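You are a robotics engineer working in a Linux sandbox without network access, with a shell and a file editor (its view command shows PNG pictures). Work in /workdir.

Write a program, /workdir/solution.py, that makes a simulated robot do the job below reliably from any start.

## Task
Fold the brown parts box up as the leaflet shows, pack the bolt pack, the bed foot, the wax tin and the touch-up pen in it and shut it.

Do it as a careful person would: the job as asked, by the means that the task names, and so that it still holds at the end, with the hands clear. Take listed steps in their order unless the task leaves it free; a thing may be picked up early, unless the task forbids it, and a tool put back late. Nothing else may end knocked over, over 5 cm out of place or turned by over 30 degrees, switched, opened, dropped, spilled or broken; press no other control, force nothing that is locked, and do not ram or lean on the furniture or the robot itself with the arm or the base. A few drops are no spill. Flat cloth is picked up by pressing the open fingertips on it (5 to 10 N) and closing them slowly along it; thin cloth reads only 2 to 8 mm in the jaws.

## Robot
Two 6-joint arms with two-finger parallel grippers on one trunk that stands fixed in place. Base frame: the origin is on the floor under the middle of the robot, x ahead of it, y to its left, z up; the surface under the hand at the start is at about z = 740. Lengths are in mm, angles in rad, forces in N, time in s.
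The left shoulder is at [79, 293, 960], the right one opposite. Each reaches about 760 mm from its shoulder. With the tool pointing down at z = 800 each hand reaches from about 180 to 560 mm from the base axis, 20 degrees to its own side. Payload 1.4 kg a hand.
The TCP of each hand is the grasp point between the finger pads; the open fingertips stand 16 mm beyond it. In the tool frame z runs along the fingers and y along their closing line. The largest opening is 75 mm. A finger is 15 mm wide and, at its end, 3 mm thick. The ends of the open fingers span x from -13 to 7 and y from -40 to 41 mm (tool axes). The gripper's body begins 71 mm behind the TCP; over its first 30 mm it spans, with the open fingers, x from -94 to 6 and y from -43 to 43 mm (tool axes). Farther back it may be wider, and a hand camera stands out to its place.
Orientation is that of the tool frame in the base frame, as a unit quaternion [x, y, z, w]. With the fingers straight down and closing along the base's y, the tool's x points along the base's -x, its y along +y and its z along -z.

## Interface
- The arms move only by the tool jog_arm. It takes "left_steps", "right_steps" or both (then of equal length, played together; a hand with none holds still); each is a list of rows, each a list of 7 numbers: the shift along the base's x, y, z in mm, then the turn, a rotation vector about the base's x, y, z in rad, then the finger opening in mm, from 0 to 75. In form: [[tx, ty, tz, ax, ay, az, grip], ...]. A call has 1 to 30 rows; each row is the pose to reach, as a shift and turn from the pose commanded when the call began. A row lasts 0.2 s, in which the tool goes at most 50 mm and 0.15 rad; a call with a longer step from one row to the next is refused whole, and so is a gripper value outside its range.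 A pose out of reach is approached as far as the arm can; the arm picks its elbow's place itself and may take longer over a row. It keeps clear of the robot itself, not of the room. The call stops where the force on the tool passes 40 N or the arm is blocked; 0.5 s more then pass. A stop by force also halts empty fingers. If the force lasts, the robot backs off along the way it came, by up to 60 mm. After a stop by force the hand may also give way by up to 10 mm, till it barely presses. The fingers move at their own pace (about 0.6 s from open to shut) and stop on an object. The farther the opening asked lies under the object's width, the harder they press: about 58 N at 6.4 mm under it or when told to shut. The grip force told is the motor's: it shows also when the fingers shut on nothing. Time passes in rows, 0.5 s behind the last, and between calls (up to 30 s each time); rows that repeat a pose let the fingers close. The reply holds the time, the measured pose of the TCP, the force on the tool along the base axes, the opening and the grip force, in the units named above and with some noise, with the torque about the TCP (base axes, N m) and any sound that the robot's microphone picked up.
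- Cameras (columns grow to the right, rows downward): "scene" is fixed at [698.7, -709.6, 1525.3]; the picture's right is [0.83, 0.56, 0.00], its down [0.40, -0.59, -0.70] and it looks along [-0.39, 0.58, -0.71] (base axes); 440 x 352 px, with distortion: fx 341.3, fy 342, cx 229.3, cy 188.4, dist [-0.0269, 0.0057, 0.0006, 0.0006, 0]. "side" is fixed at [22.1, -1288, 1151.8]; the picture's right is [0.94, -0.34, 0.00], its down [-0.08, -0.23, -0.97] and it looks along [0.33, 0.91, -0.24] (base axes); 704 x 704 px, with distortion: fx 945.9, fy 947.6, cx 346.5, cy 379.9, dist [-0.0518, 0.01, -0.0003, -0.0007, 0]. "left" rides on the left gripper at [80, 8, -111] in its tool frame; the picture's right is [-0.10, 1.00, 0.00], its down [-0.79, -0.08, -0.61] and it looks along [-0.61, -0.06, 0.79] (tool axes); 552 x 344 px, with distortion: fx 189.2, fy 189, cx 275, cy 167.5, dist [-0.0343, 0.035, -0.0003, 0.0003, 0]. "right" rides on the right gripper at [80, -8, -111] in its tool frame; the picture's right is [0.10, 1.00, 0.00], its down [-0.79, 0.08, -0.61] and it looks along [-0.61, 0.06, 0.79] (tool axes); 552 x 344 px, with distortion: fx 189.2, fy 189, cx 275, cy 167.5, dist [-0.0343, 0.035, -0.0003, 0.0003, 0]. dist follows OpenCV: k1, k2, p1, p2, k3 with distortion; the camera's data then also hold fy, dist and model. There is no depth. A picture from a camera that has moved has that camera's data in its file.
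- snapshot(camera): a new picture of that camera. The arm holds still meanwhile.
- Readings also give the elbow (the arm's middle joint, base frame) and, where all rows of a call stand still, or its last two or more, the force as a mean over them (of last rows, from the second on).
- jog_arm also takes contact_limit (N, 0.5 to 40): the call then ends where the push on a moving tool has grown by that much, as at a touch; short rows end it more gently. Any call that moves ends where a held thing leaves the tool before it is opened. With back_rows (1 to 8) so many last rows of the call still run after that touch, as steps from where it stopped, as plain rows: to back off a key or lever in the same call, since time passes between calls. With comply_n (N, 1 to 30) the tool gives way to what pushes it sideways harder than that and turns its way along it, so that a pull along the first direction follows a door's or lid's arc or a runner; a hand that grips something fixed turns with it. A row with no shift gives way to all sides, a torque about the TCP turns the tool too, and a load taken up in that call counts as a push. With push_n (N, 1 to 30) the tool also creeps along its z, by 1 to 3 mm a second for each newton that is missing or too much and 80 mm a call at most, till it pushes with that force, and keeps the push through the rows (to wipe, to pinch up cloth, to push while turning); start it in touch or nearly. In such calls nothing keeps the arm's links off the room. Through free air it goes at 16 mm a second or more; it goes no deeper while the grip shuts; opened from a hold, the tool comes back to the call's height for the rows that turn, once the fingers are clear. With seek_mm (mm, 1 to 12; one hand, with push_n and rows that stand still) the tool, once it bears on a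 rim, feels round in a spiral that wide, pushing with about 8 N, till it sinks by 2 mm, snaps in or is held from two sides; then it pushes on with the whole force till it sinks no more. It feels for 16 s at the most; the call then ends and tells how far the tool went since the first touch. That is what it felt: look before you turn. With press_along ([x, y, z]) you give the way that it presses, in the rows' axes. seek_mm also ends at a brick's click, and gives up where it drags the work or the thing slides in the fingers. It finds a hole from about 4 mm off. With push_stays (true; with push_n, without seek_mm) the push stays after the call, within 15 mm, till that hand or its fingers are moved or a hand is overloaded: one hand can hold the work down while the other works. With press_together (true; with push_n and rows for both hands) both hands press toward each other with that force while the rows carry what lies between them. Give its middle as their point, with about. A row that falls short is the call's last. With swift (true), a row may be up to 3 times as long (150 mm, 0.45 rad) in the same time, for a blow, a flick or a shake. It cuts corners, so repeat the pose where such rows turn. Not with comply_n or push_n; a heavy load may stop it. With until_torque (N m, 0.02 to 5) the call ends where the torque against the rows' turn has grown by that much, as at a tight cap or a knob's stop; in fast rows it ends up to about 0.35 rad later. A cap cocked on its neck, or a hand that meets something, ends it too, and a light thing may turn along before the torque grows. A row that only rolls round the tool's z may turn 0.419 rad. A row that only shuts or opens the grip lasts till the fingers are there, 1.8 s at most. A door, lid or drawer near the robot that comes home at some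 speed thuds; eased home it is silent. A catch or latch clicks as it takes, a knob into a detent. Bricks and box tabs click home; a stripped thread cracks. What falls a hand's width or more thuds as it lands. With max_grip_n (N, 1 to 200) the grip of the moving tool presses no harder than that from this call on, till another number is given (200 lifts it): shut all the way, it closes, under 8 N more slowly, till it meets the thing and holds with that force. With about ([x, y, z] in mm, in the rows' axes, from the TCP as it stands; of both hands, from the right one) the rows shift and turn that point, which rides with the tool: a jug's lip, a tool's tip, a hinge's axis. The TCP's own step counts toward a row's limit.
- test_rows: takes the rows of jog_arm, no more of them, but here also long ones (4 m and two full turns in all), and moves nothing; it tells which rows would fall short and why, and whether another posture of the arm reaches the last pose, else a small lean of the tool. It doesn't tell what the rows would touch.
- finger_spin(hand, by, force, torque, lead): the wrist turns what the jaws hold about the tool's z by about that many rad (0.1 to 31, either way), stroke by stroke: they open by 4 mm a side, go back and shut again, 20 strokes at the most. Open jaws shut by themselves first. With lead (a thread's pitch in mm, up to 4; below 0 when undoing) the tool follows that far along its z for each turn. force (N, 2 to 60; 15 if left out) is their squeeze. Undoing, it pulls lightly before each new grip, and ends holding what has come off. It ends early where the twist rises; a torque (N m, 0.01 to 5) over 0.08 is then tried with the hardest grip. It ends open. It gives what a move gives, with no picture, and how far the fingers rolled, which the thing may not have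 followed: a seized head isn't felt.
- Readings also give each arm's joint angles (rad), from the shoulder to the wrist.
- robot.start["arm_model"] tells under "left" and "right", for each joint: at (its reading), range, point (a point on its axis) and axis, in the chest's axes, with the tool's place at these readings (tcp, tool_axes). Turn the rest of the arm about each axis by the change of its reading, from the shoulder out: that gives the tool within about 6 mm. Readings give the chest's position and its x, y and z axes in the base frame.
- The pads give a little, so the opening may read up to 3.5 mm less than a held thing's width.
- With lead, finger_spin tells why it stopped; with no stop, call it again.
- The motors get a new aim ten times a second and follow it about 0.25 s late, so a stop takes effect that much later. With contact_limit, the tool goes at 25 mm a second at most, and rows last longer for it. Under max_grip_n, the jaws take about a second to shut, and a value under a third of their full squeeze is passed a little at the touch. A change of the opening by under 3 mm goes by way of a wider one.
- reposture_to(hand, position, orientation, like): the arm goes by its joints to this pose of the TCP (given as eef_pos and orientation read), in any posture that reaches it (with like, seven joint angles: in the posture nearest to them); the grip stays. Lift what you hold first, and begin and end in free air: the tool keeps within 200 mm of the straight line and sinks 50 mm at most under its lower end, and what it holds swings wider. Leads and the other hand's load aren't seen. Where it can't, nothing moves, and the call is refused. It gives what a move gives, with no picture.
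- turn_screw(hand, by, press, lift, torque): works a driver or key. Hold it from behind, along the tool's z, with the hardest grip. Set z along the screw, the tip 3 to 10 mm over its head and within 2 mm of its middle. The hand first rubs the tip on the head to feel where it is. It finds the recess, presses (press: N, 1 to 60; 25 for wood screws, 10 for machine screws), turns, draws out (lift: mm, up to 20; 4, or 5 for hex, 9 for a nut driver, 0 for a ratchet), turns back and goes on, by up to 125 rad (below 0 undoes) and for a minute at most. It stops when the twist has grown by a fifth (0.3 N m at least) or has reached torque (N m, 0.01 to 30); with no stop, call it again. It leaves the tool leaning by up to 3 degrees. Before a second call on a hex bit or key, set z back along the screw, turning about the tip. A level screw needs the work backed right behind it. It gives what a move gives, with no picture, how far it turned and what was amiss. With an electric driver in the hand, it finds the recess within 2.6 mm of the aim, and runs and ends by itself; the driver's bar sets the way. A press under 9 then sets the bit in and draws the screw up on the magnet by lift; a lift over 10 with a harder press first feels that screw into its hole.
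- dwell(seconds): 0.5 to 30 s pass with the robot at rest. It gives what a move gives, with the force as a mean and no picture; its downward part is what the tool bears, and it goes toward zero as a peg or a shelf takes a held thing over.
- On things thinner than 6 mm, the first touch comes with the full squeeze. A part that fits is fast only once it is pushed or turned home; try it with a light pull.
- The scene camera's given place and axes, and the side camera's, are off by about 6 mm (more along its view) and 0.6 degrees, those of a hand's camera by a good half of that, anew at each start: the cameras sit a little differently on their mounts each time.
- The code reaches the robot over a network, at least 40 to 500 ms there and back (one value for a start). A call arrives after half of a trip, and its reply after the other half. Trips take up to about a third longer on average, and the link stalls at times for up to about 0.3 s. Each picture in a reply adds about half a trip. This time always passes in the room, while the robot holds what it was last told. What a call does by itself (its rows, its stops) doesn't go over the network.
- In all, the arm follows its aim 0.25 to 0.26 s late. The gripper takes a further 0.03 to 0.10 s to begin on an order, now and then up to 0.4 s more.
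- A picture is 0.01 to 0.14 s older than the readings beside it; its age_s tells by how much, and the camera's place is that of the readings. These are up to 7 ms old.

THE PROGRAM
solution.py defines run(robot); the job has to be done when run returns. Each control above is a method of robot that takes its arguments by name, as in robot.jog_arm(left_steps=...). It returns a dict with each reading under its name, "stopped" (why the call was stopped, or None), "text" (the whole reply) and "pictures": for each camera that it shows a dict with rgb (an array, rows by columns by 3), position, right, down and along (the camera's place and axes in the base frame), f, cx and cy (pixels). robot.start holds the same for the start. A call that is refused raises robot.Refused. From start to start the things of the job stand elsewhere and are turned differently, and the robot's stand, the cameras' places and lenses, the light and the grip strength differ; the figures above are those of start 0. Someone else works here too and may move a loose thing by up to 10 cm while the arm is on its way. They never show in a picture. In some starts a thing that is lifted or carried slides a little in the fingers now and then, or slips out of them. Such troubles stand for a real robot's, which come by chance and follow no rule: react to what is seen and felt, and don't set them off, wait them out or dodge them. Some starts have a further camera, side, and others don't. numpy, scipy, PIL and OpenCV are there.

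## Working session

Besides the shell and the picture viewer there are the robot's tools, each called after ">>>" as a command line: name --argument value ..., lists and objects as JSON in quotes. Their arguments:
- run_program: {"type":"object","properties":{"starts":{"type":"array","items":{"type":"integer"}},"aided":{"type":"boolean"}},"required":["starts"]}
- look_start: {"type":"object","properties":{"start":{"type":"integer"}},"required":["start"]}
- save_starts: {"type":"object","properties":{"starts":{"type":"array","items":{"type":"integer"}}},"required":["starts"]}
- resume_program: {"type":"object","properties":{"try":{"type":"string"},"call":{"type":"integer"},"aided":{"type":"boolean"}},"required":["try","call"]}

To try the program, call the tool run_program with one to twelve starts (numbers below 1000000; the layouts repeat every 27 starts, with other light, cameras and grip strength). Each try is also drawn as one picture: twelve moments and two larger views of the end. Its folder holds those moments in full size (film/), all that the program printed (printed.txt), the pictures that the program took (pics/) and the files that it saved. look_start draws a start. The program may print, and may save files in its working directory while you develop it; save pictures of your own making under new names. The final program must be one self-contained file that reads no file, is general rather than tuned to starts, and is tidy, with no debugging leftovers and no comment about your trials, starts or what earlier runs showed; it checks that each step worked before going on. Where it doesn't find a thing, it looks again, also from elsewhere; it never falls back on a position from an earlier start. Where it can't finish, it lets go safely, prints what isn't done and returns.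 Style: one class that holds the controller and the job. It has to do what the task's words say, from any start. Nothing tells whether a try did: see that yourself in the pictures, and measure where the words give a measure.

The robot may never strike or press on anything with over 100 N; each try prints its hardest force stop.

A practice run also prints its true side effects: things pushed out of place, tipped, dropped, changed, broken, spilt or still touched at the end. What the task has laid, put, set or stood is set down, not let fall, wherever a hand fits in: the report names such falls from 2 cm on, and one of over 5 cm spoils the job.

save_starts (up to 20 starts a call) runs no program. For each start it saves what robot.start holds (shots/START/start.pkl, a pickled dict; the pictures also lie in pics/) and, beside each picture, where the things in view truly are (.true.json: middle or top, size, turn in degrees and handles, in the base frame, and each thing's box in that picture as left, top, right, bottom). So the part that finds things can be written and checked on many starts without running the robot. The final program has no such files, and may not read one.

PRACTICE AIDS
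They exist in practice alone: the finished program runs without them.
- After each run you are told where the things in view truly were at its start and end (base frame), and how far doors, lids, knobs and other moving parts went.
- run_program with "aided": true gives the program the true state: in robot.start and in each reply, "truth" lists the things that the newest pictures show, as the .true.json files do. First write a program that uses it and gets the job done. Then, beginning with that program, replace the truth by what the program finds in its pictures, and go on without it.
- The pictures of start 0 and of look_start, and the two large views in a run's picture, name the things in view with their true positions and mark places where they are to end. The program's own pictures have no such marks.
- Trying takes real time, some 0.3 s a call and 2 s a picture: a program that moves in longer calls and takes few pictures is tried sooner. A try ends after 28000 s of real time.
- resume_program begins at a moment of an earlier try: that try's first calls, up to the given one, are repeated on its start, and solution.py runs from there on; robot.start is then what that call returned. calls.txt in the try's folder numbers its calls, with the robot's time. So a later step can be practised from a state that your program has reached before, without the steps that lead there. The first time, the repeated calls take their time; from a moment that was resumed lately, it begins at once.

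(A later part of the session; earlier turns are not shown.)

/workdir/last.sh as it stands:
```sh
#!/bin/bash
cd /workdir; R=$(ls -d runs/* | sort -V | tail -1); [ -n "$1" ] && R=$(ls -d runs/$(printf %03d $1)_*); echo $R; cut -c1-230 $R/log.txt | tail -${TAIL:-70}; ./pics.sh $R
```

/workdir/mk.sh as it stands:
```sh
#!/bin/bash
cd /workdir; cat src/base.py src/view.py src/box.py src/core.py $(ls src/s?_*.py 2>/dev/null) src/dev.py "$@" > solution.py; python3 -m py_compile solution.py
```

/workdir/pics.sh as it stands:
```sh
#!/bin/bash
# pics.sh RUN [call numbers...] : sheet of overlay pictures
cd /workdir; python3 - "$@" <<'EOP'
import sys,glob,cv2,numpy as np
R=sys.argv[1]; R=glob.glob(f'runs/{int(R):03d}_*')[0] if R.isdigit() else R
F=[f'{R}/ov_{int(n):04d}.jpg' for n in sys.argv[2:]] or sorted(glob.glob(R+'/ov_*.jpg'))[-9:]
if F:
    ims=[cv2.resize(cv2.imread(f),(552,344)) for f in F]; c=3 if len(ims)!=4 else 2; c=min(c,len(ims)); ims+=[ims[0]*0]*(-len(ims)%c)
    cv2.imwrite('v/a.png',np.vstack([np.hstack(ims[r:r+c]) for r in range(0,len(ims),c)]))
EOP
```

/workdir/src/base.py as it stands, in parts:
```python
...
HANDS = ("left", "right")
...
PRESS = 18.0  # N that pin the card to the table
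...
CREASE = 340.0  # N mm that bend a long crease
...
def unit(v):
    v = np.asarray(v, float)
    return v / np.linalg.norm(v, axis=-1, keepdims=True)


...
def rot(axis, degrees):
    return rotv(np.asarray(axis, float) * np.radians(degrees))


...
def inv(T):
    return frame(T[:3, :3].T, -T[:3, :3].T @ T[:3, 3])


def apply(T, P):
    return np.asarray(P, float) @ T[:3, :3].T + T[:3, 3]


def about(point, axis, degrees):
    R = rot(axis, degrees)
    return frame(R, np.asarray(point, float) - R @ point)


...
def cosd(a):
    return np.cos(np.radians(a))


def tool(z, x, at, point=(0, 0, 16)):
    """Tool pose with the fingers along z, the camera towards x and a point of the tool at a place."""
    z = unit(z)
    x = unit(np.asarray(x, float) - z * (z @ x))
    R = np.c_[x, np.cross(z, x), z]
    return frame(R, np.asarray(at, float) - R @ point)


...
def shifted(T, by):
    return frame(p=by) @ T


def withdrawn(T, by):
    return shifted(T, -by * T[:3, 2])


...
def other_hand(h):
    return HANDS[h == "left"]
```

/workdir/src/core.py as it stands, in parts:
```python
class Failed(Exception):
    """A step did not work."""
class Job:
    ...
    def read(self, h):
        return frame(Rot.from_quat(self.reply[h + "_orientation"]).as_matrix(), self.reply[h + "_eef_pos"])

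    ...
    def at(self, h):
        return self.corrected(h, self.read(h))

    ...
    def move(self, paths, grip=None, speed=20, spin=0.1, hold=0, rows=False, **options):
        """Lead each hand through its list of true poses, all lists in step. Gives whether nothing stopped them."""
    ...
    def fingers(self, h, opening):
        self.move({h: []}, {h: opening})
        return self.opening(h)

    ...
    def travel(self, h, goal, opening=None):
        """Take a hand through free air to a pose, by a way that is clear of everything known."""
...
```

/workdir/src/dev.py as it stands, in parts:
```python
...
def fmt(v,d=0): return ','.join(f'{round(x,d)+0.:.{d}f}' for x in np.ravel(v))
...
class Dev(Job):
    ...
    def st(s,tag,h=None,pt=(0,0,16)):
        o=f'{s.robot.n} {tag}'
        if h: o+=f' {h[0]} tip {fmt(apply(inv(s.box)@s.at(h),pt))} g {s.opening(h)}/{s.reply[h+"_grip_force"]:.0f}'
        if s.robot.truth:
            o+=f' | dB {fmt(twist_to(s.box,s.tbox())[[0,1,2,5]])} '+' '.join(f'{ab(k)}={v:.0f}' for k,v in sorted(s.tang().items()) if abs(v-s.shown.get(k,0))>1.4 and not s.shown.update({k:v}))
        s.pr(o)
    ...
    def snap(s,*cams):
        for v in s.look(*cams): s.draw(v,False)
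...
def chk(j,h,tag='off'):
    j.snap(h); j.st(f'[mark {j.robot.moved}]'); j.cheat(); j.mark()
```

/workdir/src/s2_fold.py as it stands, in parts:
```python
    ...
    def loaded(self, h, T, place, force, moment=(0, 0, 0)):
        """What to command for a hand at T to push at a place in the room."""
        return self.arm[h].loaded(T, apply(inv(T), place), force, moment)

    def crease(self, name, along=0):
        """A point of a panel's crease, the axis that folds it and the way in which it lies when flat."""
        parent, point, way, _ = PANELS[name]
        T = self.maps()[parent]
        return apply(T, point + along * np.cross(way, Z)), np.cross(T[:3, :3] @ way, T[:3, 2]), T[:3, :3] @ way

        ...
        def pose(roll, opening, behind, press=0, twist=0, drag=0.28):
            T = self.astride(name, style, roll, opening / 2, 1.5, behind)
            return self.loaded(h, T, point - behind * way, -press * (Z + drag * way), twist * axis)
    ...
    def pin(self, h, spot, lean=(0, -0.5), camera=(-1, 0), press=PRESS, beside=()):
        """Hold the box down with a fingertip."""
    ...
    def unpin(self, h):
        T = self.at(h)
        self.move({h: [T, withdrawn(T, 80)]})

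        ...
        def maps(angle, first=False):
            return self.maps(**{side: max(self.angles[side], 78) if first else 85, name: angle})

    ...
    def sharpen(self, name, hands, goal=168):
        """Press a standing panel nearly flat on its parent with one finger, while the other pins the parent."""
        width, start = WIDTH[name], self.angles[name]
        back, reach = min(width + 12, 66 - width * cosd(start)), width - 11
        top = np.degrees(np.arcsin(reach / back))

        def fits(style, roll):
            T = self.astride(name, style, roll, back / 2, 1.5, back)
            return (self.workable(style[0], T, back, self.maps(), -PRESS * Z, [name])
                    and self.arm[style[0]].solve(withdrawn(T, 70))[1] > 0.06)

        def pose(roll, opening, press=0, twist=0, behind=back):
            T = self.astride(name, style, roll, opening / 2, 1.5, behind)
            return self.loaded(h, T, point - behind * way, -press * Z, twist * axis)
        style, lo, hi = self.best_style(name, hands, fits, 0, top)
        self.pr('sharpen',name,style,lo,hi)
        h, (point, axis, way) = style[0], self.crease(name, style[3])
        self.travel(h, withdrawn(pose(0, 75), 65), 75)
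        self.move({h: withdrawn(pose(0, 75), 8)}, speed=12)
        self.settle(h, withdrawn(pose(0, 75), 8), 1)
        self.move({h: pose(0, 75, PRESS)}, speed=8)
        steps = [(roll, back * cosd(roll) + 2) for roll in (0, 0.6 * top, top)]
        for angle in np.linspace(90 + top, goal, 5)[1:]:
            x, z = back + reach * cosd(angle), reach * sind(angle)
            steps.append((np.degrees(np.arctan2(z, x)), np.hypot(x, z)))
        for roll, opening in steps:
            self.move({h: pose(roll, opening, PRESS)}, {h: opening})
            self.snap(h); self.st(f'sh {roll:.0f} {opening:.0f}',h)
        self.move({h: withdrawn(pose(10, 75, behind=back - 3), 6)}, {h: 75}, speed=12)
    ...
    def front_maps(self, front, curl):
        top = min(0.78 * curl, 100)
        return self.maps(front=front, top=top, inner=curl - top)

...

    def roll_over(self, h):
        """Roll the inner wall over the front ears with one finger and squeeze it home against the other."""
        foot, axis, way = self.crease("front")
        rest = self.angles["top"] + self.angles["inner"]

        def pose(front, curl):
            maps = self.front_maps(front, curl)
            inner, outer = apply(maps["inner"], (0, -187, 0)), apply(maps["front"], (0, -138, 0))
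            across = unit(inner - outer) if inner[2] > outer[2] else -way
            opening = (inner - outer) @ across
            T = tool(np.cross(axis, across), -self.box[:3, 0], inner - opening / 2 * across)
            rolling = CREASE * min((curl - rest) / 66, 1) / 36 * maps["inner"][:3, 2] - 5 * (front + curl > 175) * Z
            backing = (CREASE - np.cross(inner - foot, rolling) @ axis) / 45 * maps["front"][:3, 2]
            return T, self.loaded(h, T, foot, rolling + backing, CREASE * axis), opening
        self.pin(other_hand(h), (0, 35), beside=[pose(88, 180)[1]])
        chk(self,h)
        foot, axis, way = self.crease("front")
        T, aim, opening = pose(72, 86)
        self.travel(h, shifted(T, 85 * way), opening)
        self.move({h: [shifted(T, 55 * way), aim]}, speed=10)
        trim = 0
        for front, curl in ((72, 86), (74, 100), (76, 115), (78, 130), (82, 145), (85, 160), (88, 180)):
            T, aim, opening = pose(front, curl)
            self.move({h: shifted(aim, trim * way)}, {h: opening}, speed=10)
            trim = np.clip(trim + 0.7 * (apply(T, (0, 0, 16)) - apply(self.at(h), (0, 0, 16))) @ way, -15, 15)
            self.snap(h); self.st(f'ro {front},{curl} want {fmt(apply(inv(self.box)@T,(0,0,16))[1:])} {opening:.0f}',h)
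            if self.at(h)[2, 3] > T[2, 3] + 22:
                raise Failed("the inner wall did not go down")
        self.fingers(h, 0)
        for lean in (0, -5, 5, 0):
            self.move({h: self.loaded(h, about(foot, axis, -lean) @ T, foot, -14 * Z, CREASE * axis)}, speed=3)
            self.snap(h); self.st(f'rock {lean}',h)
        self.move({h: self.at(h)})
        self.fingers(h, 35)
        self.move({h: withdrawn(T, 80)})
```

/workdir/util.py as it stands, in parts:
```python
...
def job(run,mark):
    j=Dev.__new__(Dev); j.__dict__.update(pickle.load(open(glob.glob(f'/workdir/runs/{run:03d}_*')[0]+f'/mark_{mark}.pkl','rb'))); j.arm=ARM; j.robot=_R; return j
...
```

View /workdir/v/a.png

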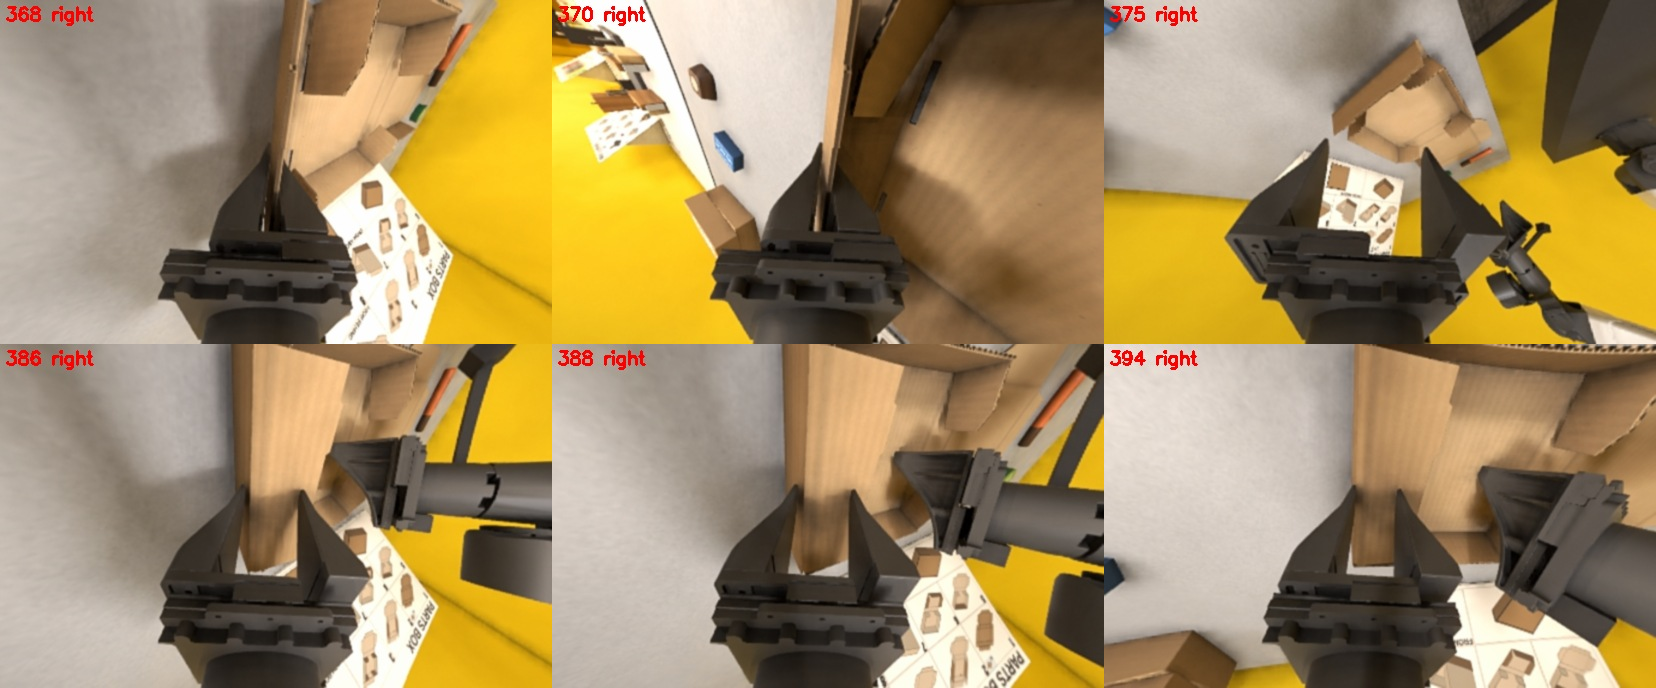

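```bash
cd /workdir
python3 - <<'EOF'
s=open('/workdir/src/s2_fold.py').read()
b=s.index("    def roll_over")
s=s[:b]+'''    def roll_over(self, h):
        """Roll the inner wall over the front ears with one finger and squeeze it home against the other."""
        rest = self.angles["top"] + self.angles["inner"]

        def raising(front):
            wall = self.maps(front=front)["front"]
            R = self.box[:3, :3] @ rot(X, 50)
            outer = apply(wall, (0, -139, 0))
            T = tool(-R[:, 2], -R[:, 0], outer + 31 * R[:, 1])
            push = 7 * np.clip((front - self.angles["front"]) / 35, 0, 1)
            return T, self.loaded(h, T, outer, push * (wall[:3, 2] + 0.2 * wall[:3, 1])), 62

        def rolling(front, curl):
            maps, (foot, axis, way) = self.front_maps(front, curl), self.crease("front")
            inner, outer = apply(maps["inner"], (0, -189, 0)), apply(maps["front"], (0, -139, 0))
            across = unit(inner - outer) if inner[2] > outer[2] else -way
            opening = (inner - outer) @ across
            T = tool(np.cross(axis, across), -self.box[:3, 0], inner - opening / 2 * across)
            roll = 8.5 * np.clip((curl - rest) / 55, 0, 1) * maps["inner"][:3, 2]
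            back = (0.8 * CREASE - np.cross(inner - foot, roll) @ axis) / 46 * maps["front"][:3, 2]
            ears = -2 * np.clip((front + curl - 150) / 30, 0, 1) * Z
            return T, self.loaded(h, T, foot, roll + back + ears, 0.8 * CREASE * axis), opening
        self.pin(other_hand(h), (0, 35), press=20, beside=[rolling(88, 180)[1]])
        chk(self,h)
        foot, axis, way = self.crease("front")
        T, _, opening = raising(self.angles["front"] - 12)
        self.travel(h, withdrawn(T, 70), opening)
        self.move({h: [T] + [raising(front)[1] for front in np.linspace(self.angles["front"], 60, 5)]}, speed=10)
        trim = 0
        for T, aim, opening in [raising(front) for front in (66, 76, 82, 85)] + [rolling(*step) for step in (
                (84, rest), (84, 75), (83, 86), (82, 97), (82, 108), (82, 120), (83, 135), (85, 150), (87, 165), (88, 180))]:
            self.move({h: shifted(aim, trim * way)}, {h: opening if abs(opening - self.grip[h]) > 3 else self.grip[h]}, speed=10)
            miss = apply(T, (0, 0, 16)) - apply(self.at(h), (0, 0, 16))
            trim = np.clip(trim + 0.8 * miss @ way, -20, 20)
            self.snap(h); self.st(f'ro want {fmt(apply(inv(self.box)@T,(0,0,16))[1:])} {opening:.0f}',h)
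            if miss[2] < -22:
                raise Failed("the inner wall did not go down")
        self.fingers(h, 0)
        for lean in (0, -5, 5, 0):
            self.move({h: self.loaded(h, about(foot, axis, -lean) @ T, foot, -14 * Z, CREASE * axis)}, speed=3)
            self.snap(h); self.st(f'rock {lean}',h)
        self.move({h: self.at(h)})
        self.fingers(h, 35)
        self.move({h: withdrawn(T, 80)})
'''
open('/workdir/src/s2_fold.py','w').write(s)
EOF
cat > x9.py <<'EOF'
RESUME=(45,374)
def main(j):
    j.roll_over('right'); j.unpin('left'); chk(j,'right')
EOF
./mk.sh x9.py
```

```text
(no output)
```

>>> resume_program --try "045_start0" --call 374 --aided true

```text
start 0: the program ran to its end; ended at 652 s after 32 calls; force stops 0; side effects: parts box is still touched; parts box roll is still touched; parts box inner is still touched; picture: runs/046_start0/film.png
truly, at the start (base frame, mm): brown parts box middle [466.0, -21.0, 741.0], turned 3.0 degrees; bolt pack middle [540.0, -431.0, 751.0], turned -109.0 degrees; brown parts box inside top [466.0, -19.0, 743.0], turned 3.0 degrees; bed foot middle [419.0, -475.0, 751.0], turned 164.0 degrees; wax tin middle [484.0, 426.0, 750.0], turned 46.0 degrees; touch-up pen middle [347.0, 391.0, 749.0], turned 100.0 degrees; brown parts box left front ear middle [354.0, -148.0, 741.0], turned to -0.0 degrees (shut 90.0, open 0.0); brown parts box left lid wing middle [348.0, 217.0, 741.0], turned to 0.0 degrees (shut 90.0, open 0.0); brown parts box left back ear middle [344.0, 96.0, 741.0], turned to 0.0 degrees (shut 90.0, open 0.0); brown parts box lid middle [456.0, 219.0, 741.0], turned to 0.0 degrees (shut 90.0, open 0.0); brown parts box wall top middle [473.0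, -172.0, 741.0], turned to -0.0 degrees (shut 90.0, open 0.0); brown parts box inner wall middle [474.0, -200.0, 741.0], turned to 0.0 degrees (shut 90.0, open 0.0); brown parts box front wall middle [471.0, -143.0, 741.0], turned to -0.0 degrees (shut 90.0, open 0.0); brown parts box back wall middle [461.0, 102.0, 741.0], turned to -0.0 degrees (shut 90.0, open 0.0); brown parts box left side middle [349.0, -26.0, 741.0], turned to 0.0 degrees (shut 90.0, open 0.0); brown parts box lid flap middle [451.0, 331.0, 741.0], turned to 0.0 degrees (shut 90.0, open 0.0)
truly, at the end (base frame, mm): brown parts box middle [398.0, -21.0, 741.0], turned 0.0 degrees; bolt pack middle [540.0, -431.0, 751.0], turned -109.0 degrees; brown parts box inside top [398.0, -19.0, 743.0], turned 0.0 degrees; bed foot middle [419.0, -475.0, 751.0], turned 164.0 degrees; wax tin middle [484.0, 426.0, 750.0], turned 46.0 degrees; touch-up pen middle [347.0, 391.0, 749.0], turned 100.0 degrees; brown parts box inner wall middle [397.0, -107.0, 799.0], turned to 80.5 degrees (shut 90.0, open 0.0); brown parts box wall top middle [397.0, -132.0, 794.0], turned to 22.4 degrees (shut 90.0, open 0.0); brown parts box front wall middle [397.0, -125.0, 766.0], turned to 72.6 degrees (shut 90.0, open 0.0); brown parts box left front ear middle [327.0, -104.0, 773.0], turned to 110.8 degrees (shut 90.0, open 0.0); brown parts box back wall middle [398.0, 101.0, 741.0], turned to 0.1 degrees (shut 90.0, open 0.0); brown parts box right front ear middle [471.0, -100.0, 773.0], turned to 119.4 degrees (shut 90.0, open 0.0); brown parts box left back ear middle [328.0, 78.0, 773.0], turned to 78.7 degrees (shut 90.0, open 0.0); brown parts box right back ear middle [470.0, 79.0, 774.0], turned to 76.6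 degrees (shut 90.0, open 0.0); brown parts box left side middle [300.0, -21.0, 766.0], turned to 76.7 degrees (shut 90.0, open 0.0); brown parts box right side middle [496.0, -21.0, 766.0], turned to 74.1 degrees (shut 90.0, open 0.0)
truly, parts that move: brown parts box left front ear turns from 90 (shut) to 0 (open) degrees: -0 at the start, -0 to 110.9 on the way, 110.8 at the end; brown parts box left lid wing turns from 90 (shut) to 0 (open) degrees: 0 at the start, 0 to 0.9 on the way, 0.8 at the end; brown parts box left back ear turns from 90 (shut) to 0 (open) degrees: 0 at the start, 0 to 78.9 on the way, 78.7 at the end; brown parts box lid turns from 90 (shut) to 0 (open) degrees: 0 at the start, 0 to 0.1 on the way, 0 at the end; brown parts box wall top turns from 90 (shut) to 0 (open) degrees: -0 at the start, -0 to 79.8 on the way, 22.4 at the end; brown parts box inner wall turns from 90 (shut) to 0 (open) degrees: 0 at the start, 0 to 80.5 on the way, 80.5 at the end; brown parts box front wall turns from 90 (shut) to 0 (open) degrees: -0 at the start, -0 to 87 on the way, 72.6 at the end; brown parts box back wall turns from 90 (shut) to 0 (open) degrees: -0 at the start, -0 to 0.1 on the way, 0.1 at the end
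```

```bash
cd /workdir && ./last.sh
```

```text
runs/046_start0
stance left 13 z 0.2,-0.4,-0.9 cam -0.9,0.3,-0.3
380 [mark 379] | dB 2,-2,0,0 be+=77 be-=79 front=26 fe+=76 fe-=77 inner=18 s+=71 s-=76 top=42
384 ro want -95,63 62 r tip -3,-88,65 g 62.7/5 | dB 0,0,0,0 front=71 fe+=82 fe-=83 s+=69 s-=74 top=37
386 ro want -88,66 62 r tip -3,-88,65 g 62.7/5 | dB 0,0,0,0 
388 ro want -84,67 62 r tip -4,-86,65 g 63.0/6 | dB 0,0,0,0 front=73 top=35
390 ro want -82,67 62 r tip -3,-83,66 g 63.5/9 | dB 0,0,0,0 front=78 fe+=85 fe-=86 top=30
392 ro want -86,61 48 r tip -3,-81,75 g 52.6/39 | dB 0,0,0,0 front=87 fe+=89 fe-=89 top=11
394 ro want -83,57 46 r tip -2,-80,70 g 52.0/36 | dB 0,0,0,0 front=84 fe+=87 inner=33
396 ro want -83,54 45 r tip -3,-98,58 g 51.4/32 | dB 0,0,0,0 front=58 fe+=77 fe-=78 inner=51 top=35
398 ro want -83,50 43 r tip -3,-100,49 g 49.2/57 | dB 0,0,0,0 front=54 fe+=90 fe-=83 inner=80 top=24
400 ro want -83,46 42 r tip -2,-91,50 g 49.1/56 | dB 0,0,0,0 front=65 fe+=107 fe-=100 s+=71
402 ro want -84,41 40 r tip -2,-85,49 g 49.1/57 | dB 0,0,0,0 front=73 fe+=119 fe-=111 s+=74 s-=76
404 ro want -85,31 36 r tip -2,-85,49 g 49.1/57 | dB 0,0,0,0 
406 ro want -87,24 29 r tip -2,-85,49 g 49.1/56 | dB 0,0,0,0 
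Traceback (most recent call last):
  File "solution.py", line 1206, in run
    try: main(j)
  File "solution.py", line 1213, in main
    j.roll_over('right'); j.unpin('left'); chk(j,'right')
  File "solution.py", line 1113, in roll_over
    raise Failed("the inner wall did not go down")
<run_path>.Failed: the inner wall did not go down
```

```bash
cd /workdir && python3 - <<'EOF'
s=open('/workdir/src/s2_fold.py').read()
s=s.replace("rot(X, 50)\n            outer = apply(wall, (0, -139, 0))","rot(X, 57)\n            outer = apply(wall, (0, -140, 0))").replace("def raising(front):","def raising(front, opening=75):").replace("outer + 31 * R[:, 1]","outer + opening / 2 * R[:, 1]").replace("0.2 * wall[:3, 1])), 62","0.2 * wall[:3, 1])), opening").replace("[raising(front) for front in (66, 76, 82, 85)] +","[raising(front) for front in (66, 76, 82, 85)] + [raising(85, 50)] +").replace("push = 7 * np.clip","push = 6 * np.clip")
open('/workdir/src/s2_fold.py','w').write(s)
EOF
./mk.sh x9.py
```

```text
(no output)
```

>>> resume_program --try "045_start0" --call 374 --aided true

```text
start 0: the program ran to its end; ended at 653 s after 33 calls; force stops 0; side effects: parts box is still touched; parts box roll is still touched; parts box inner is still touched; picture: runs/047_start0/film.png
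truly, at the start (base frame, mm): brown parts box middle [466.0, -21.0, 741.0], turned 3.0 degrees; bolt pack middle [540.0, -431.0, 751.0], turned -109.0 degrees; brown parts box inside top [466.0, -19.0, 743.0], turned 3.0 degrees; bed foot middle [419.0, -475.0, 751.0], turned 164.0 degrees; wax tin middle [484.0, 426.0, 750.0], turned 46.0 degrees; touch-up pen middle [347.0, 391.0, 749.0], turned 100.0 degrees; brown parts box left front ear middle [354.0, -148.0, 741.0], turned to -0.0 degrees (shut 90.0, open 0.0); brown parts box left lid wing middle [348.0, 217.0, 741.0], turned to 0.0 degrees (shut 90.0, open 0.0); brown parts box left back ear middle [344.0, 96.0, 741.0], turned to 0.0 degrees (shut 90.0, open 0.0); brown parts box lid middle [456.0, 219.0, 741.0], turned to 0.0 degrees (shut 90.0, open 0.0); brown parts box wall top middle [473.0, -172.0, 741.0], turned to -0.0 degrees (shut 90.0, open 0.0); brown parts box inner wall middle [474.0, -200.0, 741.0], turned to 0.0 degrees (shut 90.0, open 0.0); brown parts box front wall middle [471.0, -143.0, 741.0], turned to -0.0 degrees (shut 90.0, open 0.0); brown parts box back wall middle [461.0, 102.0, 741.0], turned to -0.0 degrees (shut 90.0, open 0.0); brown parts box left side middle [349.0, -26.0, 741.0], turned to 0.0 degrees (shut 90.0, open 0.0); brown parts box lid flap middle [451.0, 331.0, 741.0], turned to 0.0 degrees (shut 90.0, open 0.0)
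truly, at the end (base frame, mm): brown parts box middle [398.0, -21.0, 741.0], turned 0.0 degrees; bolt pack middle [540.0, -431.0, 751.0], turned -109.0 degrees; brown parts box inside top [398.0, -20.0, 743.0], turned 0.0 degrees; bed foot middle [419.0, -475.0, 751.0], turned 164.0 degrees; wax tin middle [484.0, 426.0, 750.0], turned 46.0 degrees; touch-up pen middle [347.0, 391.0, 749.0], turned 100.0 degrees; brown parts box inner wall middle [398.0, -86.0, 798.0], turned to 38.3 degrees (shut 90.0, open 0.0); brown parts box wall top middle [398.0, -113.0, 795.0], turned to 45.9 degrees (shut 90.0, open 0.0); brown parts box front wall middle [398.0, -117.0, 767.0], turned to 92.5 degrees (shut 90.0, open 0.0); brown parts box back wall middle [398.0, 101.0, 741.0], turned to 0.2 degrees (shut 90.0, open 0.0); brown parts box left front ear middle [329.0, -105.0, 771.0], turned to 109.5 degrees (shut 90.0, open 0.0); brown parts box left back ear middle [330.0, 78.0, 771.0], turned to 78.7 degrees (shut 90.0, open 0.0); brown parts box right front ear middle [469.0, -100.0, 771.0], turned to 119.7 degrees (shut 90.0, open 0.0); brown parts box right back ear middle [467.0, 78.0, 772.0], turned to 76.6 degrees (shut 90.0, open 0.0); brown parts box left side middle [302.0, -21.0, 767.0], turned to 80.8 degrees (shut 90.0, open 0.0); brown parts box right side middle [494.0, -22.0, 767.0], turned to 79.0 degrees (shut 90.0, open 0.0)
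truly, parts that move: brown parts box left front ear turns from 90 (shut) to 0 (open) degrees: -0 at the start, -0 to 110.6 on the way, 109.5 at the end; brown parts box left lid wing turns from 90 (shut) to 0 (open) degrees: 0 at the start, 0 to 0.8 on the way, 0.8 at the end; brown parts box left back ear turns from 90 (shut) to 0 (open) degrees: 0 at the start, 0 to 78.8 on the way, 78.7 at the end; brown parts box lid turns from 90 (shut) to 0 (open) degrees: 0 at the start, 0 to 0 on the way, -0 at the end; brown parts box wall top turns from 90 (shut) to 0 (open) degrees: -0 at the start, -0 to 45.9 on the way, 45.9 at the end; brown parts box inner wall turns from 90 (shut) to 0 (open) degrees: 0 at the start, 0 to 38.6 on the way, 38.3 at the end; brown parts box front wall turns from 90 (shut) to 0 (open) degrees: -0 at the start, -0 to 93.5 on the way, 92.5 at the end; brown parts box back wall turns from 90 (shut) to 0 (open) degrees: -0 at the start, -0 to 0.2 on the way, 0.2 at the end
```

```bash
cd /workdir && ./last.sh
```

```text
runs/047_start0
stance left 13 z 0.2,-0.4,-0.9 cam -0.9,0.3,-0.3
381 [mark 380] | dB 2,-2,0,0 be+=77 be-=79 front=26 fe+=76 fe-=77 inner=18 s+=71 s-=76 top=42
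385 ro want -95,72 75 r tip -3,-88,74 g 75.0/0 | dB 0,0,0,0 front=72 fe+=82 fe-=84 s+=69 s-=74
387 ro want -88,75 75 r tip -3,-88,74 g 75.0/0 | dB 0,0,0,0 front=74
389 ro want -84,76 75 r tip -3,-84,75 g 75.0/0 | dB 0,0,0,0 front=79 fe+=87 fe-=86
391 ro want -81,76 75 r tip -3,-82,74 g 75.0/0 | dB 0,0,0,0 front=81 fe+=90 top=40
393 ro want -88,66 50 r tip -4,-84,71 g 50.1/0 | dB 0,0,0,0 front=88 fe+=100 fe-=97 top=35
395 ro want -86,61 48 r tip -3,-82,70 g 49.7/0 | dB 0,0,0,0 fe+=99
397 ro want -83,57 46 r tip -3,-83,60 g 45.9/1 | dB 0,0,0,0 front=85 fe+=100 fe-=95 inner=28 s+=71 s-=76 top=43
399 ro want -83,54 45 r tip -3,-80,57 g 46.4/2 | dB 0,0,0,0 front=88 fe+=108 fe-=101 inner=32 s+=73
401 ro want -83,50 43 r tip -2,-80,56 g 46.7/2 | dB 0,0,0,0 front=92 fe+=114 fe-=107 inner=34 s+=75 s-=78
403 ro want -83,46 42 r tip -1,-78,56 g 42.0/3 | dB 0,0,0,0 front=93 fe+=119 fe-=110 inner=36 s+=78 s-=80 top=44
405 ro want -84,41 40 r tip -1,-78,57 g 41.9/2 | dB 0,0,0,0 inner=38
407 ro want -85,31 36 r tip -1,-77,57 g 36.5/4 | dB 0,0,0,0 s+=79 top=46
Traceback (most recent call last):
  File "solution.py", line 1206, in run
    try: main(j)
  File "solution.py", line 1213, in main
    j.roll_over('right'); j.unpin('left'); chk(j,'right')
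  File "solution.py", line 1113, in roll_over
    raise Failed("the inner wall did not go down")
<run_path>.Failed: the inner wall did not go down
```

```bash
cd /workdir
python3 - <<'EOF'
s=open('/workdir/src/s2_fold.py').read()
a=s.index("        for T, aim, opening in [raising"); b=s.index("            self.snap(h); self.st(f'ro want")
s=s[:a]+'''        for T, aim, opening in [raising(70), raising(78), raising(78, 52)] + [rolling(*step) for step in (
                (77, 72), (77, 84), (77, 96), (77, 108), (78, 120), (80, 135), (83, 150), (86, 165), (88, 180))]:
            for _ in range(3):
                self.move({h: shifted(aim, trim * way)}, {h: opening if abs(opening - self.grip[h]) > 3 else self.grip[h]}, speed=10)
                miss = apply(T, (0, 0, 16)) - apply(self.at(h), (0, 0, 16))
                trim = np.clip(trim + miss @ way, -25, 25)
                if abs(miss @ way) < 2:
                    break
'''+s[b:]
s=s.replace("np.linspace(self.angles[\"front\"], 60, 5)","np.linspace(self.angles[\"front\"], 55, 5)").replace("0.8 * CREASE","0.65 * CREASE").replace("push = 6 * np.clip","push = 5 * np.clip").replace("rot(X, 57)","rot(X, 60)").replace("{opening:.0f}',h)\n            if miss","{opening:.0f} trim {trim:.0f}',h)\n            if miss")
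open('/workdir/src/s2_fold.py','w').write(s)
EOF
./mk.sh x9.py
```

```text
(no output)
```

>>> resume_program --try "045_start0" --call 374 --aided true

```text
start 0: the program ran to its end; ended at 663 s after 42 calls; force stops 0; side effects: parts box is still touched; parts box front is still touched; parts box roll is still touched; parts box inner is still touched; picture: runs/048_start0/film.png
truly, at the start (base frame, mm): brown parts box middle [466.0, -21.0, 741.0], turned 3.0 degrees; bolt pack middle [540.0, -431.0, 751.0], turned -109.0 degrees; brown parts box inside top [466.0, -19.0, 743.0], turned 3.0 degrees; bed foot middle [419.0, -475.0, 751.0], turned 164.0 degrees; wax tin middle [484.0, 426.0, 750.0], turned 46.0 degrees; touch-up pen middle [347.0, 391.0, 749.0], turned 100.0 degrees; brown parts box left front ear middle [354.0, -148.0, 741.0], turned to -0.0 degrees (shut 90.0, open 0.0); brown parts box left lid wing middle [348.0, 217.0, 741.0], turned to 0.0 degrees (shut 90.0, open 0.0); brown parts box left back ear middle [344.0, 96.0, 741.0], turned to 0.0 degrees (shut 90.0, open 0.0); brown parts box lid middle [456.0, 219.0, 741.0], turned to 0.0 degrees (shut 90.0, open 0.0); brown parts box wall top middle [473.0, -172.0, 741.0], turned to -0.0 degrees (shut 90.0, open 0.0); brown parts box inner wall middle [474.0, -200.0, 741.0], turned to 0.0 degrees (shut 90.0, open 0.0); brown parts box front wall middle [471.0, -143.0, 741.0], turned to -0.0 degrees (shut 90.0, open 0.0); brown parts box back wall middle [461.0, 102.0, 741.0], turned to -0.0 degrees (shut 90.0, open 0.0); brown parts box left side middle [349.0, -26.0, 741.0], turned to 0.0 degrees (shut 90.0, open 0.0); brown parts box lid flap middle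 [451.0, 331.0, 741.0], turned to 0.0 degrees (shut 90.0, open 0.0)
truly, at the end (base frame, mm): brown parts box middle [398.0, -21.0, 741.0], turned 0.0 degrees; bolt pack middle [540.0, -431.0, 751.0], turned -109.0 degrees; brown parts box inside top [398.0, -20.0, 743.0], turned 0.0 degrees; bed foot middle [419.0, -475.0, 751.0], turned 164.0 degrees; wax tin middle [484.0, 426.0, 750.0], turned 46.0 degrees; touch-up pen middle [347.0, 391.0, 749.0], turned 100.0 degrees; brown parts box wall top middle [397.0, -114.0, 795.0], turned to 49.8 degrees (shut 90.0, open 0.0); brown parts box inner wall middle [397.0, -86.0, 795.0], turned to 41.8 degrees (shut 90.0, open 0.0); brown parts box front wall middle [397.0, -117.0, 767.0], turned to 91.4 degrees (shut 90.0, open 0.0); brown parts box back wall middle [398.0, 101.0, 742.0], turned to 0.2 degrees (shut 90.0, open 0.0); brown parts box left front ear middle [330.0, -103.0, 770.0], turned to 113.2 degrees (shut 90.0, open 0.0); brown parts box left back ear middle [331.0, 78.0, 770.0], turned to 78.7 degrees (shut 90.0, open 0.0); brown parts box right front ear middle [468.0, -98.0, 770.0], turned to 123.7 degrees (shut 90.0, open 0.0); brown parts box right back ear middle [465.0, 78.0, 770.0], turned to 76.6 degrees (shut 90.0, open 0.0); brown parts box left side middle [303.0, -21.0, 767.0], turned to 83.0 degrees (shut 90.0, open 0.0); brown parts box right side middle [492.0, -21.0, 767.0], turned to 82.8 degrees (shut 90.0, open 0.0)
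truly, parts that move: brown parts box left front ear turns from 90 (shut) to 0 (open) degrees: -0 at the start, -0 to 115.7 on the way, 113.2 at the end; brown parts box left lid wing turns from 90 (shut) to 0 (open) degrees: 0 at the start, 0 to 0.8 on the way, 0.8 at the end; brown parts box left back ear turns from 90 (shut) to 0 (open) degrees: 0 at the start, 0 to 78.8 on the way, 78.7 at the end; brown parts box lid turns from 90 (shut) to 0 (open) degrees: 0 at the start, 0 to 0 on the way, -0 at the end; brown parts box wall top turns from 90 (shut) to 0 (open) degrees: -0 at the start, -0 to 49.9 on the way, 49.8 at the end; brown parts box inner wall turns from 90 (shut) to 0 (open) degrees: 0 at the start, 0 to 41.8 on the way, 41.8 at the end; brown parts box front wall turns from 90 (shut) to 0 (open) degrees: -0 at the start, -0 to 92.8 on the way, 91.4 at the end; brown parts box back wall turns from 90 (shut) to 0 (open) degrees: -0 at the start, -0 to 0.2 on the way, 0.2 at the end
```

```bash
cd /workdir && ./last.sh
```

```text
runs/048_start0
stance left 13 z 0.2,-0.4,-0.9 cam -0.9,0.3,-0.3
381 [mark 380] | dB 1,-1,0,0 be+=77 be-=79 front=26 fe+=76 fe-=77 inner=18 s+=71 s-=76 top=42
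387 ro want -94,74 75 trim 8 r tip -5,-94,76 g 75.0/0 | dB 0,0,0,0 front=69 fe+=81 fe-=82 s+=69 s-=74
390 ro want -88,76 75 trim 4 r tip -4,-88,77 g 75.0/0 | dB 0,0,0,0 front=76 fe+=84 fe-=85
393 ro want -94,66 52 trim 9 r tip -5,-93,72 g 52.2/0 | dB 0,0,0,0 front=79 fe+=86 top=38
395 ro want -91,59 47 trim 9 r tip -4,-91,61 g 47.3/0 | dB 0,0,0,0 front=76 fe+=89 inner=26 top=46
397 ro want -89,55 45 trim 9 r tip -3,-88,58 g 47.5/2 | dB 0,0,0,0 front=81 fe+=98 fe-=93 inner=30
400 ro want -88,51 44 trim 14 r tip -2,-86,58 g 43.4/2 | dB 0,0,0,0 front=84 fe+=106 fe-=100 inner=32 s+=72 s-=76
404 ro want -87,47 42 trim 25 r tip -1,-84,56 g 43.9/3 | dB 0,0,0,0 front=88 fe+=114 fe-=106 inner=35 s+=75 s-=78 top=47
408 ro want -87,43 40 trim 25 r tip -1,-79,54 g 40.5/3 | dB 0,0,0,0 front=92 fe+=124 fe-=114 inner=38 s+=80 s-=82 top=49
412 ro want -87,33 36 trim 25 r tip -1,-80,53 g 37.4/8 | dB 0,0,0,0 fe+=126 s+=82
416 ro want -88,25 29 trim 25 r tip 0,-83,53 g 30.9/8 | dB 0,0,0,0 fe+=124 inner=42 s-=83
Traceback (most recent call last):
  File "solution.py", line 1209, in run
    try: main(j)
  File "solution.py", line 1216, in main
    j.roll_over('right'); j.unpin('left'); chk(j,'right')
  File "solution.py", line 1116, in roll_over
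    raise Failed("the inner wall did not go down")
<run_path>.Failed: the inner wall did not go down
```

```bash
cd /workdir
python3 - <<'EOF'
s=open('/workdir/src/s2_fold.py').read()
s=s.replace("back, reach = min(width + 12, 66 - width * cosd(start)), width - 11","back = min(width + 12, 68 - width * cosd(start))\n        reach = min(width - 11, 0.62 * back)")
s=s.replace("        self.move({h: pose(0, 75, PRESS)}, speed=8)","        self.move({h: [shifted(pose(0, 75), -2 * Z), pose(0, 75, PRESS)]}, speed=8)")
open('/workdir/src/s2_fold.py','w').write(s)
EOF
cat > x10.py <<'EOF'
RESUME=(36,263)
def main(j):
    j.rest('right')
    for name in ('side+','side-'):
        j.sharpen(name,['left']); chk(j,'left')
EOF
./mk.sh x10.py; python3 -c "
from util import *
j=job(36,263)
for x,y in ((395,-22),(430,-20),(460,0)):
  j.box[:2,3]=x,y
  for n in ('side+','side-'):
    for h in HANDS:
        try: j.sharpen(n,[h])
        except Exception as e: print('  ',x,y,str(e)[:40])"
```

```text
sharpen side+ ('left', -1, 0, -45) 0.0 38.316134473665755
   395 -22 type object '_R' has no attribute 'jog_a
sharpen side+ ('right', 1, 0, 0) 0.0 38.316134473665755
   395 -22 type object '_R' has no attribute 'jog_a
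sharpen side- ('left', 1, -45, 0) 0.0 38.31613447366574
   395 -22 type object '_R' has no attribute 'jog_a
sharpen side- ('right', -1, 45, 0) 0.0 38.31613447366574
   395 -22 type object '_R' has no attribute 'jog_a
sharpen side+ ('left', -1, 15, 0) 0.0 38.316134473665755
   430 -20 the left hand cannot reach far enough
sharpen side+ ('right', 1, 0, 45) 0.0 38.316134473665755
   430 -20 the right hand cannot reach far enough
sharpen side- ('left', 1, -45, 0) 0.0 38.31613447366574
   430 -20 type object '_R' has no attribute 'jog_a
sharpen side- ('right', -1, 45, 0) 0.0 38.31613447366574
   430 -20 type object '_R' has no attribute 'jog_a
sharpen side+ ('left', -1, 15, -45) 0.0 38.316134473665755
   460 0 type object '_R' has no attribute 'jog_a
sharpen side+ ('right', 1, -15, 45) 0.0 38.316134473665755
   460 0 type object '_R' has no attribute 'jog_a
sharpen side- ('left', 1, -45, 0) 0.0 34.776617664457525
   460 0 type object '_R' has no attribute 'jog_a
sharpen side- ('right', -1, 45, 0) 0.0 34.776617664457525
   460 0 type object '_R' has no attribute 'jog_a
```

```bash
cd /workdir && cat > x10.py <<'EOF'
RESUME=(36,263)
def main(j):
    for name,h in (('side+','right'),('side-','left')):
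        j.rest(other_hand(h))
        try: j.sharpen(name,[h],165)
        except Failed: j.snap(h); j.st('failed',h); j.fingers(h,75); j.unpin(h)
        chk(j,h)
EOF
./mk.sh x10.py
```

```text
(no output)
```

>>> resume_program --try "036_start0" --call 263 --aided true

```text
start 0: the program ran to its end; ended at 492 s after 48 calls; force stops 0; side effects: none; picture: runs/049_start0/film.png
truly, at the start (base frame, mm): brown parts box middle [466.0, -21.0, 741.0], turned 3.0 degrees; bolt pack middle [540.0, -431.0, 751.0], turned -109.0 degrees; brown parts box inside top [466.0, -19.0, 743.0], turned 3.0 degrees; bed foot middle [419.0, -475.0, 751.0], turned 164.0 degrees; wax tin middle [484.0, 426.0, 750.0], turned 46.0 degrees; touch-up pen middle [347.0, 391.0, 749.0], turned 100.0 degrees; brown parts box left front ear middle [354.0, -148.0, 741.0], turned to -0.0 degrees (shut 90.0, open 0.0); brown parts box left lid wing middle [348.0, 217.0, 741.0], turned to 0.0 degrees (shut 90.0, open 0.0); brown parts box left back ear middle [344.0, 96.0, 741.0], turned to 0.0 degrees (shut 90.0, open 0.0); brown parts box lid middle [456.0, 219.0, 741.0], turned to 0.0 degrees (shut 90.0, open 0.0); brown parts box wall top middle [473.0, -172.0, 741.0], turned to -0.0 degrees (shut 90.0, open 0.0); brown parts box inner wall middle [474.0, -200.0, 741.0], turned to 0.0 degrees (shut 90.0, open 0.0); brown parts box front wall middle [471.0, -143.0, 741.0], turned to -0.0 degrees (shut 90.0, open 0.0); brown parts box back wall middle [461.0, 102.0, 741.0], turned to -0.0 degrees (shut 90.0, open 0.0); brown parts box left side middle [349.0, -26.0, 741.0], turned to 0.0 degrees (shut 90.0, open 0.0); brown parts box lid flap middle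 [451.0, 331.0, 741.0], turned to 0.0 degrees (shut 90.0, open 0.0)
truly, at the end (base frame, mm): brown parts box middle [379.0, -25.0, 741.0], turned -1.0 degrees; bolt pack middle [540.0, -431.0, 751.0], turned -109.0 degrees; brown parts box inside top [379.0, -23.0, 743.0], turned -1.0 degrees; bed foot middle [419.0, -475.0, 751.0], turned 164.0 degrees; wax tin middle [484.0, 426.0, 750.0], turned 46.0 degrees; touch-up pen middle [347.0, 391.0, 749.0], turned 100.0 degrees; brown parts box left side middle [284.0, -24.0, 767.0], turned to 82.5 degrees (shut 90.0, open 0.0); brown parts box left back ear middle [286.0, 98.0, 767.0], turned to 1.0 degrees (shut 90.0, open 0.0); brown parts box back wall middle [381.0, 97.0, 742.0], turned to 0.0 degrees (shut 90.0, open 0.0); brown parts box left front ear middle [284.0, -146.0, 767.0], turned to 0.7 degrees (shut 90.0, open 0.0); brown parts box right side middle [476.0, -26.0, 767.0], turned to 77.7 degrees (shut 90.0, open 0.0); brown parts box right back ear middle [478.0, 96.0, 766.0], turned to -1.0 degrees (shut 90.0, open 0.0); brown parts box front wall middle [378.0, -147.0, 742.0], turned to 0.3 degrees (shut 90.0, open 0.0); brown parts box left lid wing middle [275.0, 219.0, 742.0], turned to 0.9 degrees (shut 90.0, open 0.0); brown parts box lid middle [382.0, 214.0, 742.0], turned to -0.0 degrees (shut 90.0, open 0.0); brown parts box inner wall middle [377.0, -205.0, 742.0], turned to 0.1 degrees (shut 90.0, open 0.0)
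truly, parts that move: brown parts box left front ear turns from 90 (shut) to 0 (open) degrees: -0 at the start, -14.8 to 0.7 on the way, 0.7 at the end; brown parts box left lid wing turns from 90 (shut) to 0 (open) degrees: 0 at the start, 0 to 1 on the way, 0.9 at the end; brown parts box left back ear turns from 90 (shut) to 0 (open) degrees: 0 at the start, -14.8 to 1 on the way, 1 at the end; brown parts box lid turns from 90 (shut) to 0 (open) degrees: 0 at the start, -0.1 to 0 on the way, -0 at the end; brown parts box wall top turns from 90 (shut) to 0 (open) degrees: -0 at the start, -0.2 to -0 on the way, -0.2 at the end; brown parts box inner wall turns from 90 (shut) to 0 (open) degrees: 0 at the start, 0 to 0.2 on the way, 0.1 at the end; brown parts box front wall turns from 90 (shut) to 0 (open) degrees: -0 at the start, -0 to 0.4 on the way, 0.3 at the end; brown parts box back wall turns from 90 (shut) to 0 (open) degrees: -0 at the start, -0.1 to 0.2 on the way, 0 at the end
```

```bash
cd /workdir && ./last.sh
```

```text
runs/049_start0
sharpen side+ ('right', 1, 0, 0) 0.0 38.316134473665755
272 sh 0 54 r tip 67,2,3 g 54.0/1 | dB 1,0,-1,0 s+=88 s-=77
274 sh 23 50 r tip 61,2,12 g 50.0/0 | dB 0,0,-1,0 s+=111
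276 sh 38 43 r tip 54,1,15 g 42.1/0 | dB 0,0,-1,0 s+=126
278 sh 38 36 r tip 55,2,14 g 35.5/0 | dB 0,0,-1,0 s+=129
280 sh 35 31 r tip 56,1,13 g 33.9/0 | dB 0,0,-1,0 s+=136
282 sh 30 26 r tip 59,2,10 g 26.7/0 | dB -1,0,-1,0 
284 sh 22 23 r tip 64,2,8 g 22.8/4 | dB -1,1,-1,0 be+=-3 fe+=-3
287 [mark 286] | dB -17,2,-1,-1 be+=-1 fe+=-1 s+=78
sharpen side- ('left', 1, -30, 0) 0.0 38.31613447366574
296 sh 0 58 l tip -75,5,5 g 58.7/2 | dB -3,-3,0,0 s-=84
298 sh 23 54 l tip -65,5,16 g 53.4/0 | dB -3,-3,0,0 s-=108
300 sh 38 46 l tip -57,4,21 g 45.4/0 | dB -3,-3,0,0 s-=124
302 sh 38 39 l tip -55,4,18 g 37.8/0 | dB -3,-3,0,0 s-=134
304 sh 35 33 l tip -56,3,17 g 33.4/3 | dB -3,-3,0,0 be-=-9 fe-=-9 s-=139
306 sh 30 28 l tip -60,4,16 g 29.1/4 | dB -3,-3,0,0 be-=-14 fe-=-14 s-=141
308 sh 22 24 l tip -68,4,13 g 24.7/5 | dB -4,-3,0,0 
311 [mark 310] | dB -1,-3,0,0 be-=1 fe-=1 s-=82
```

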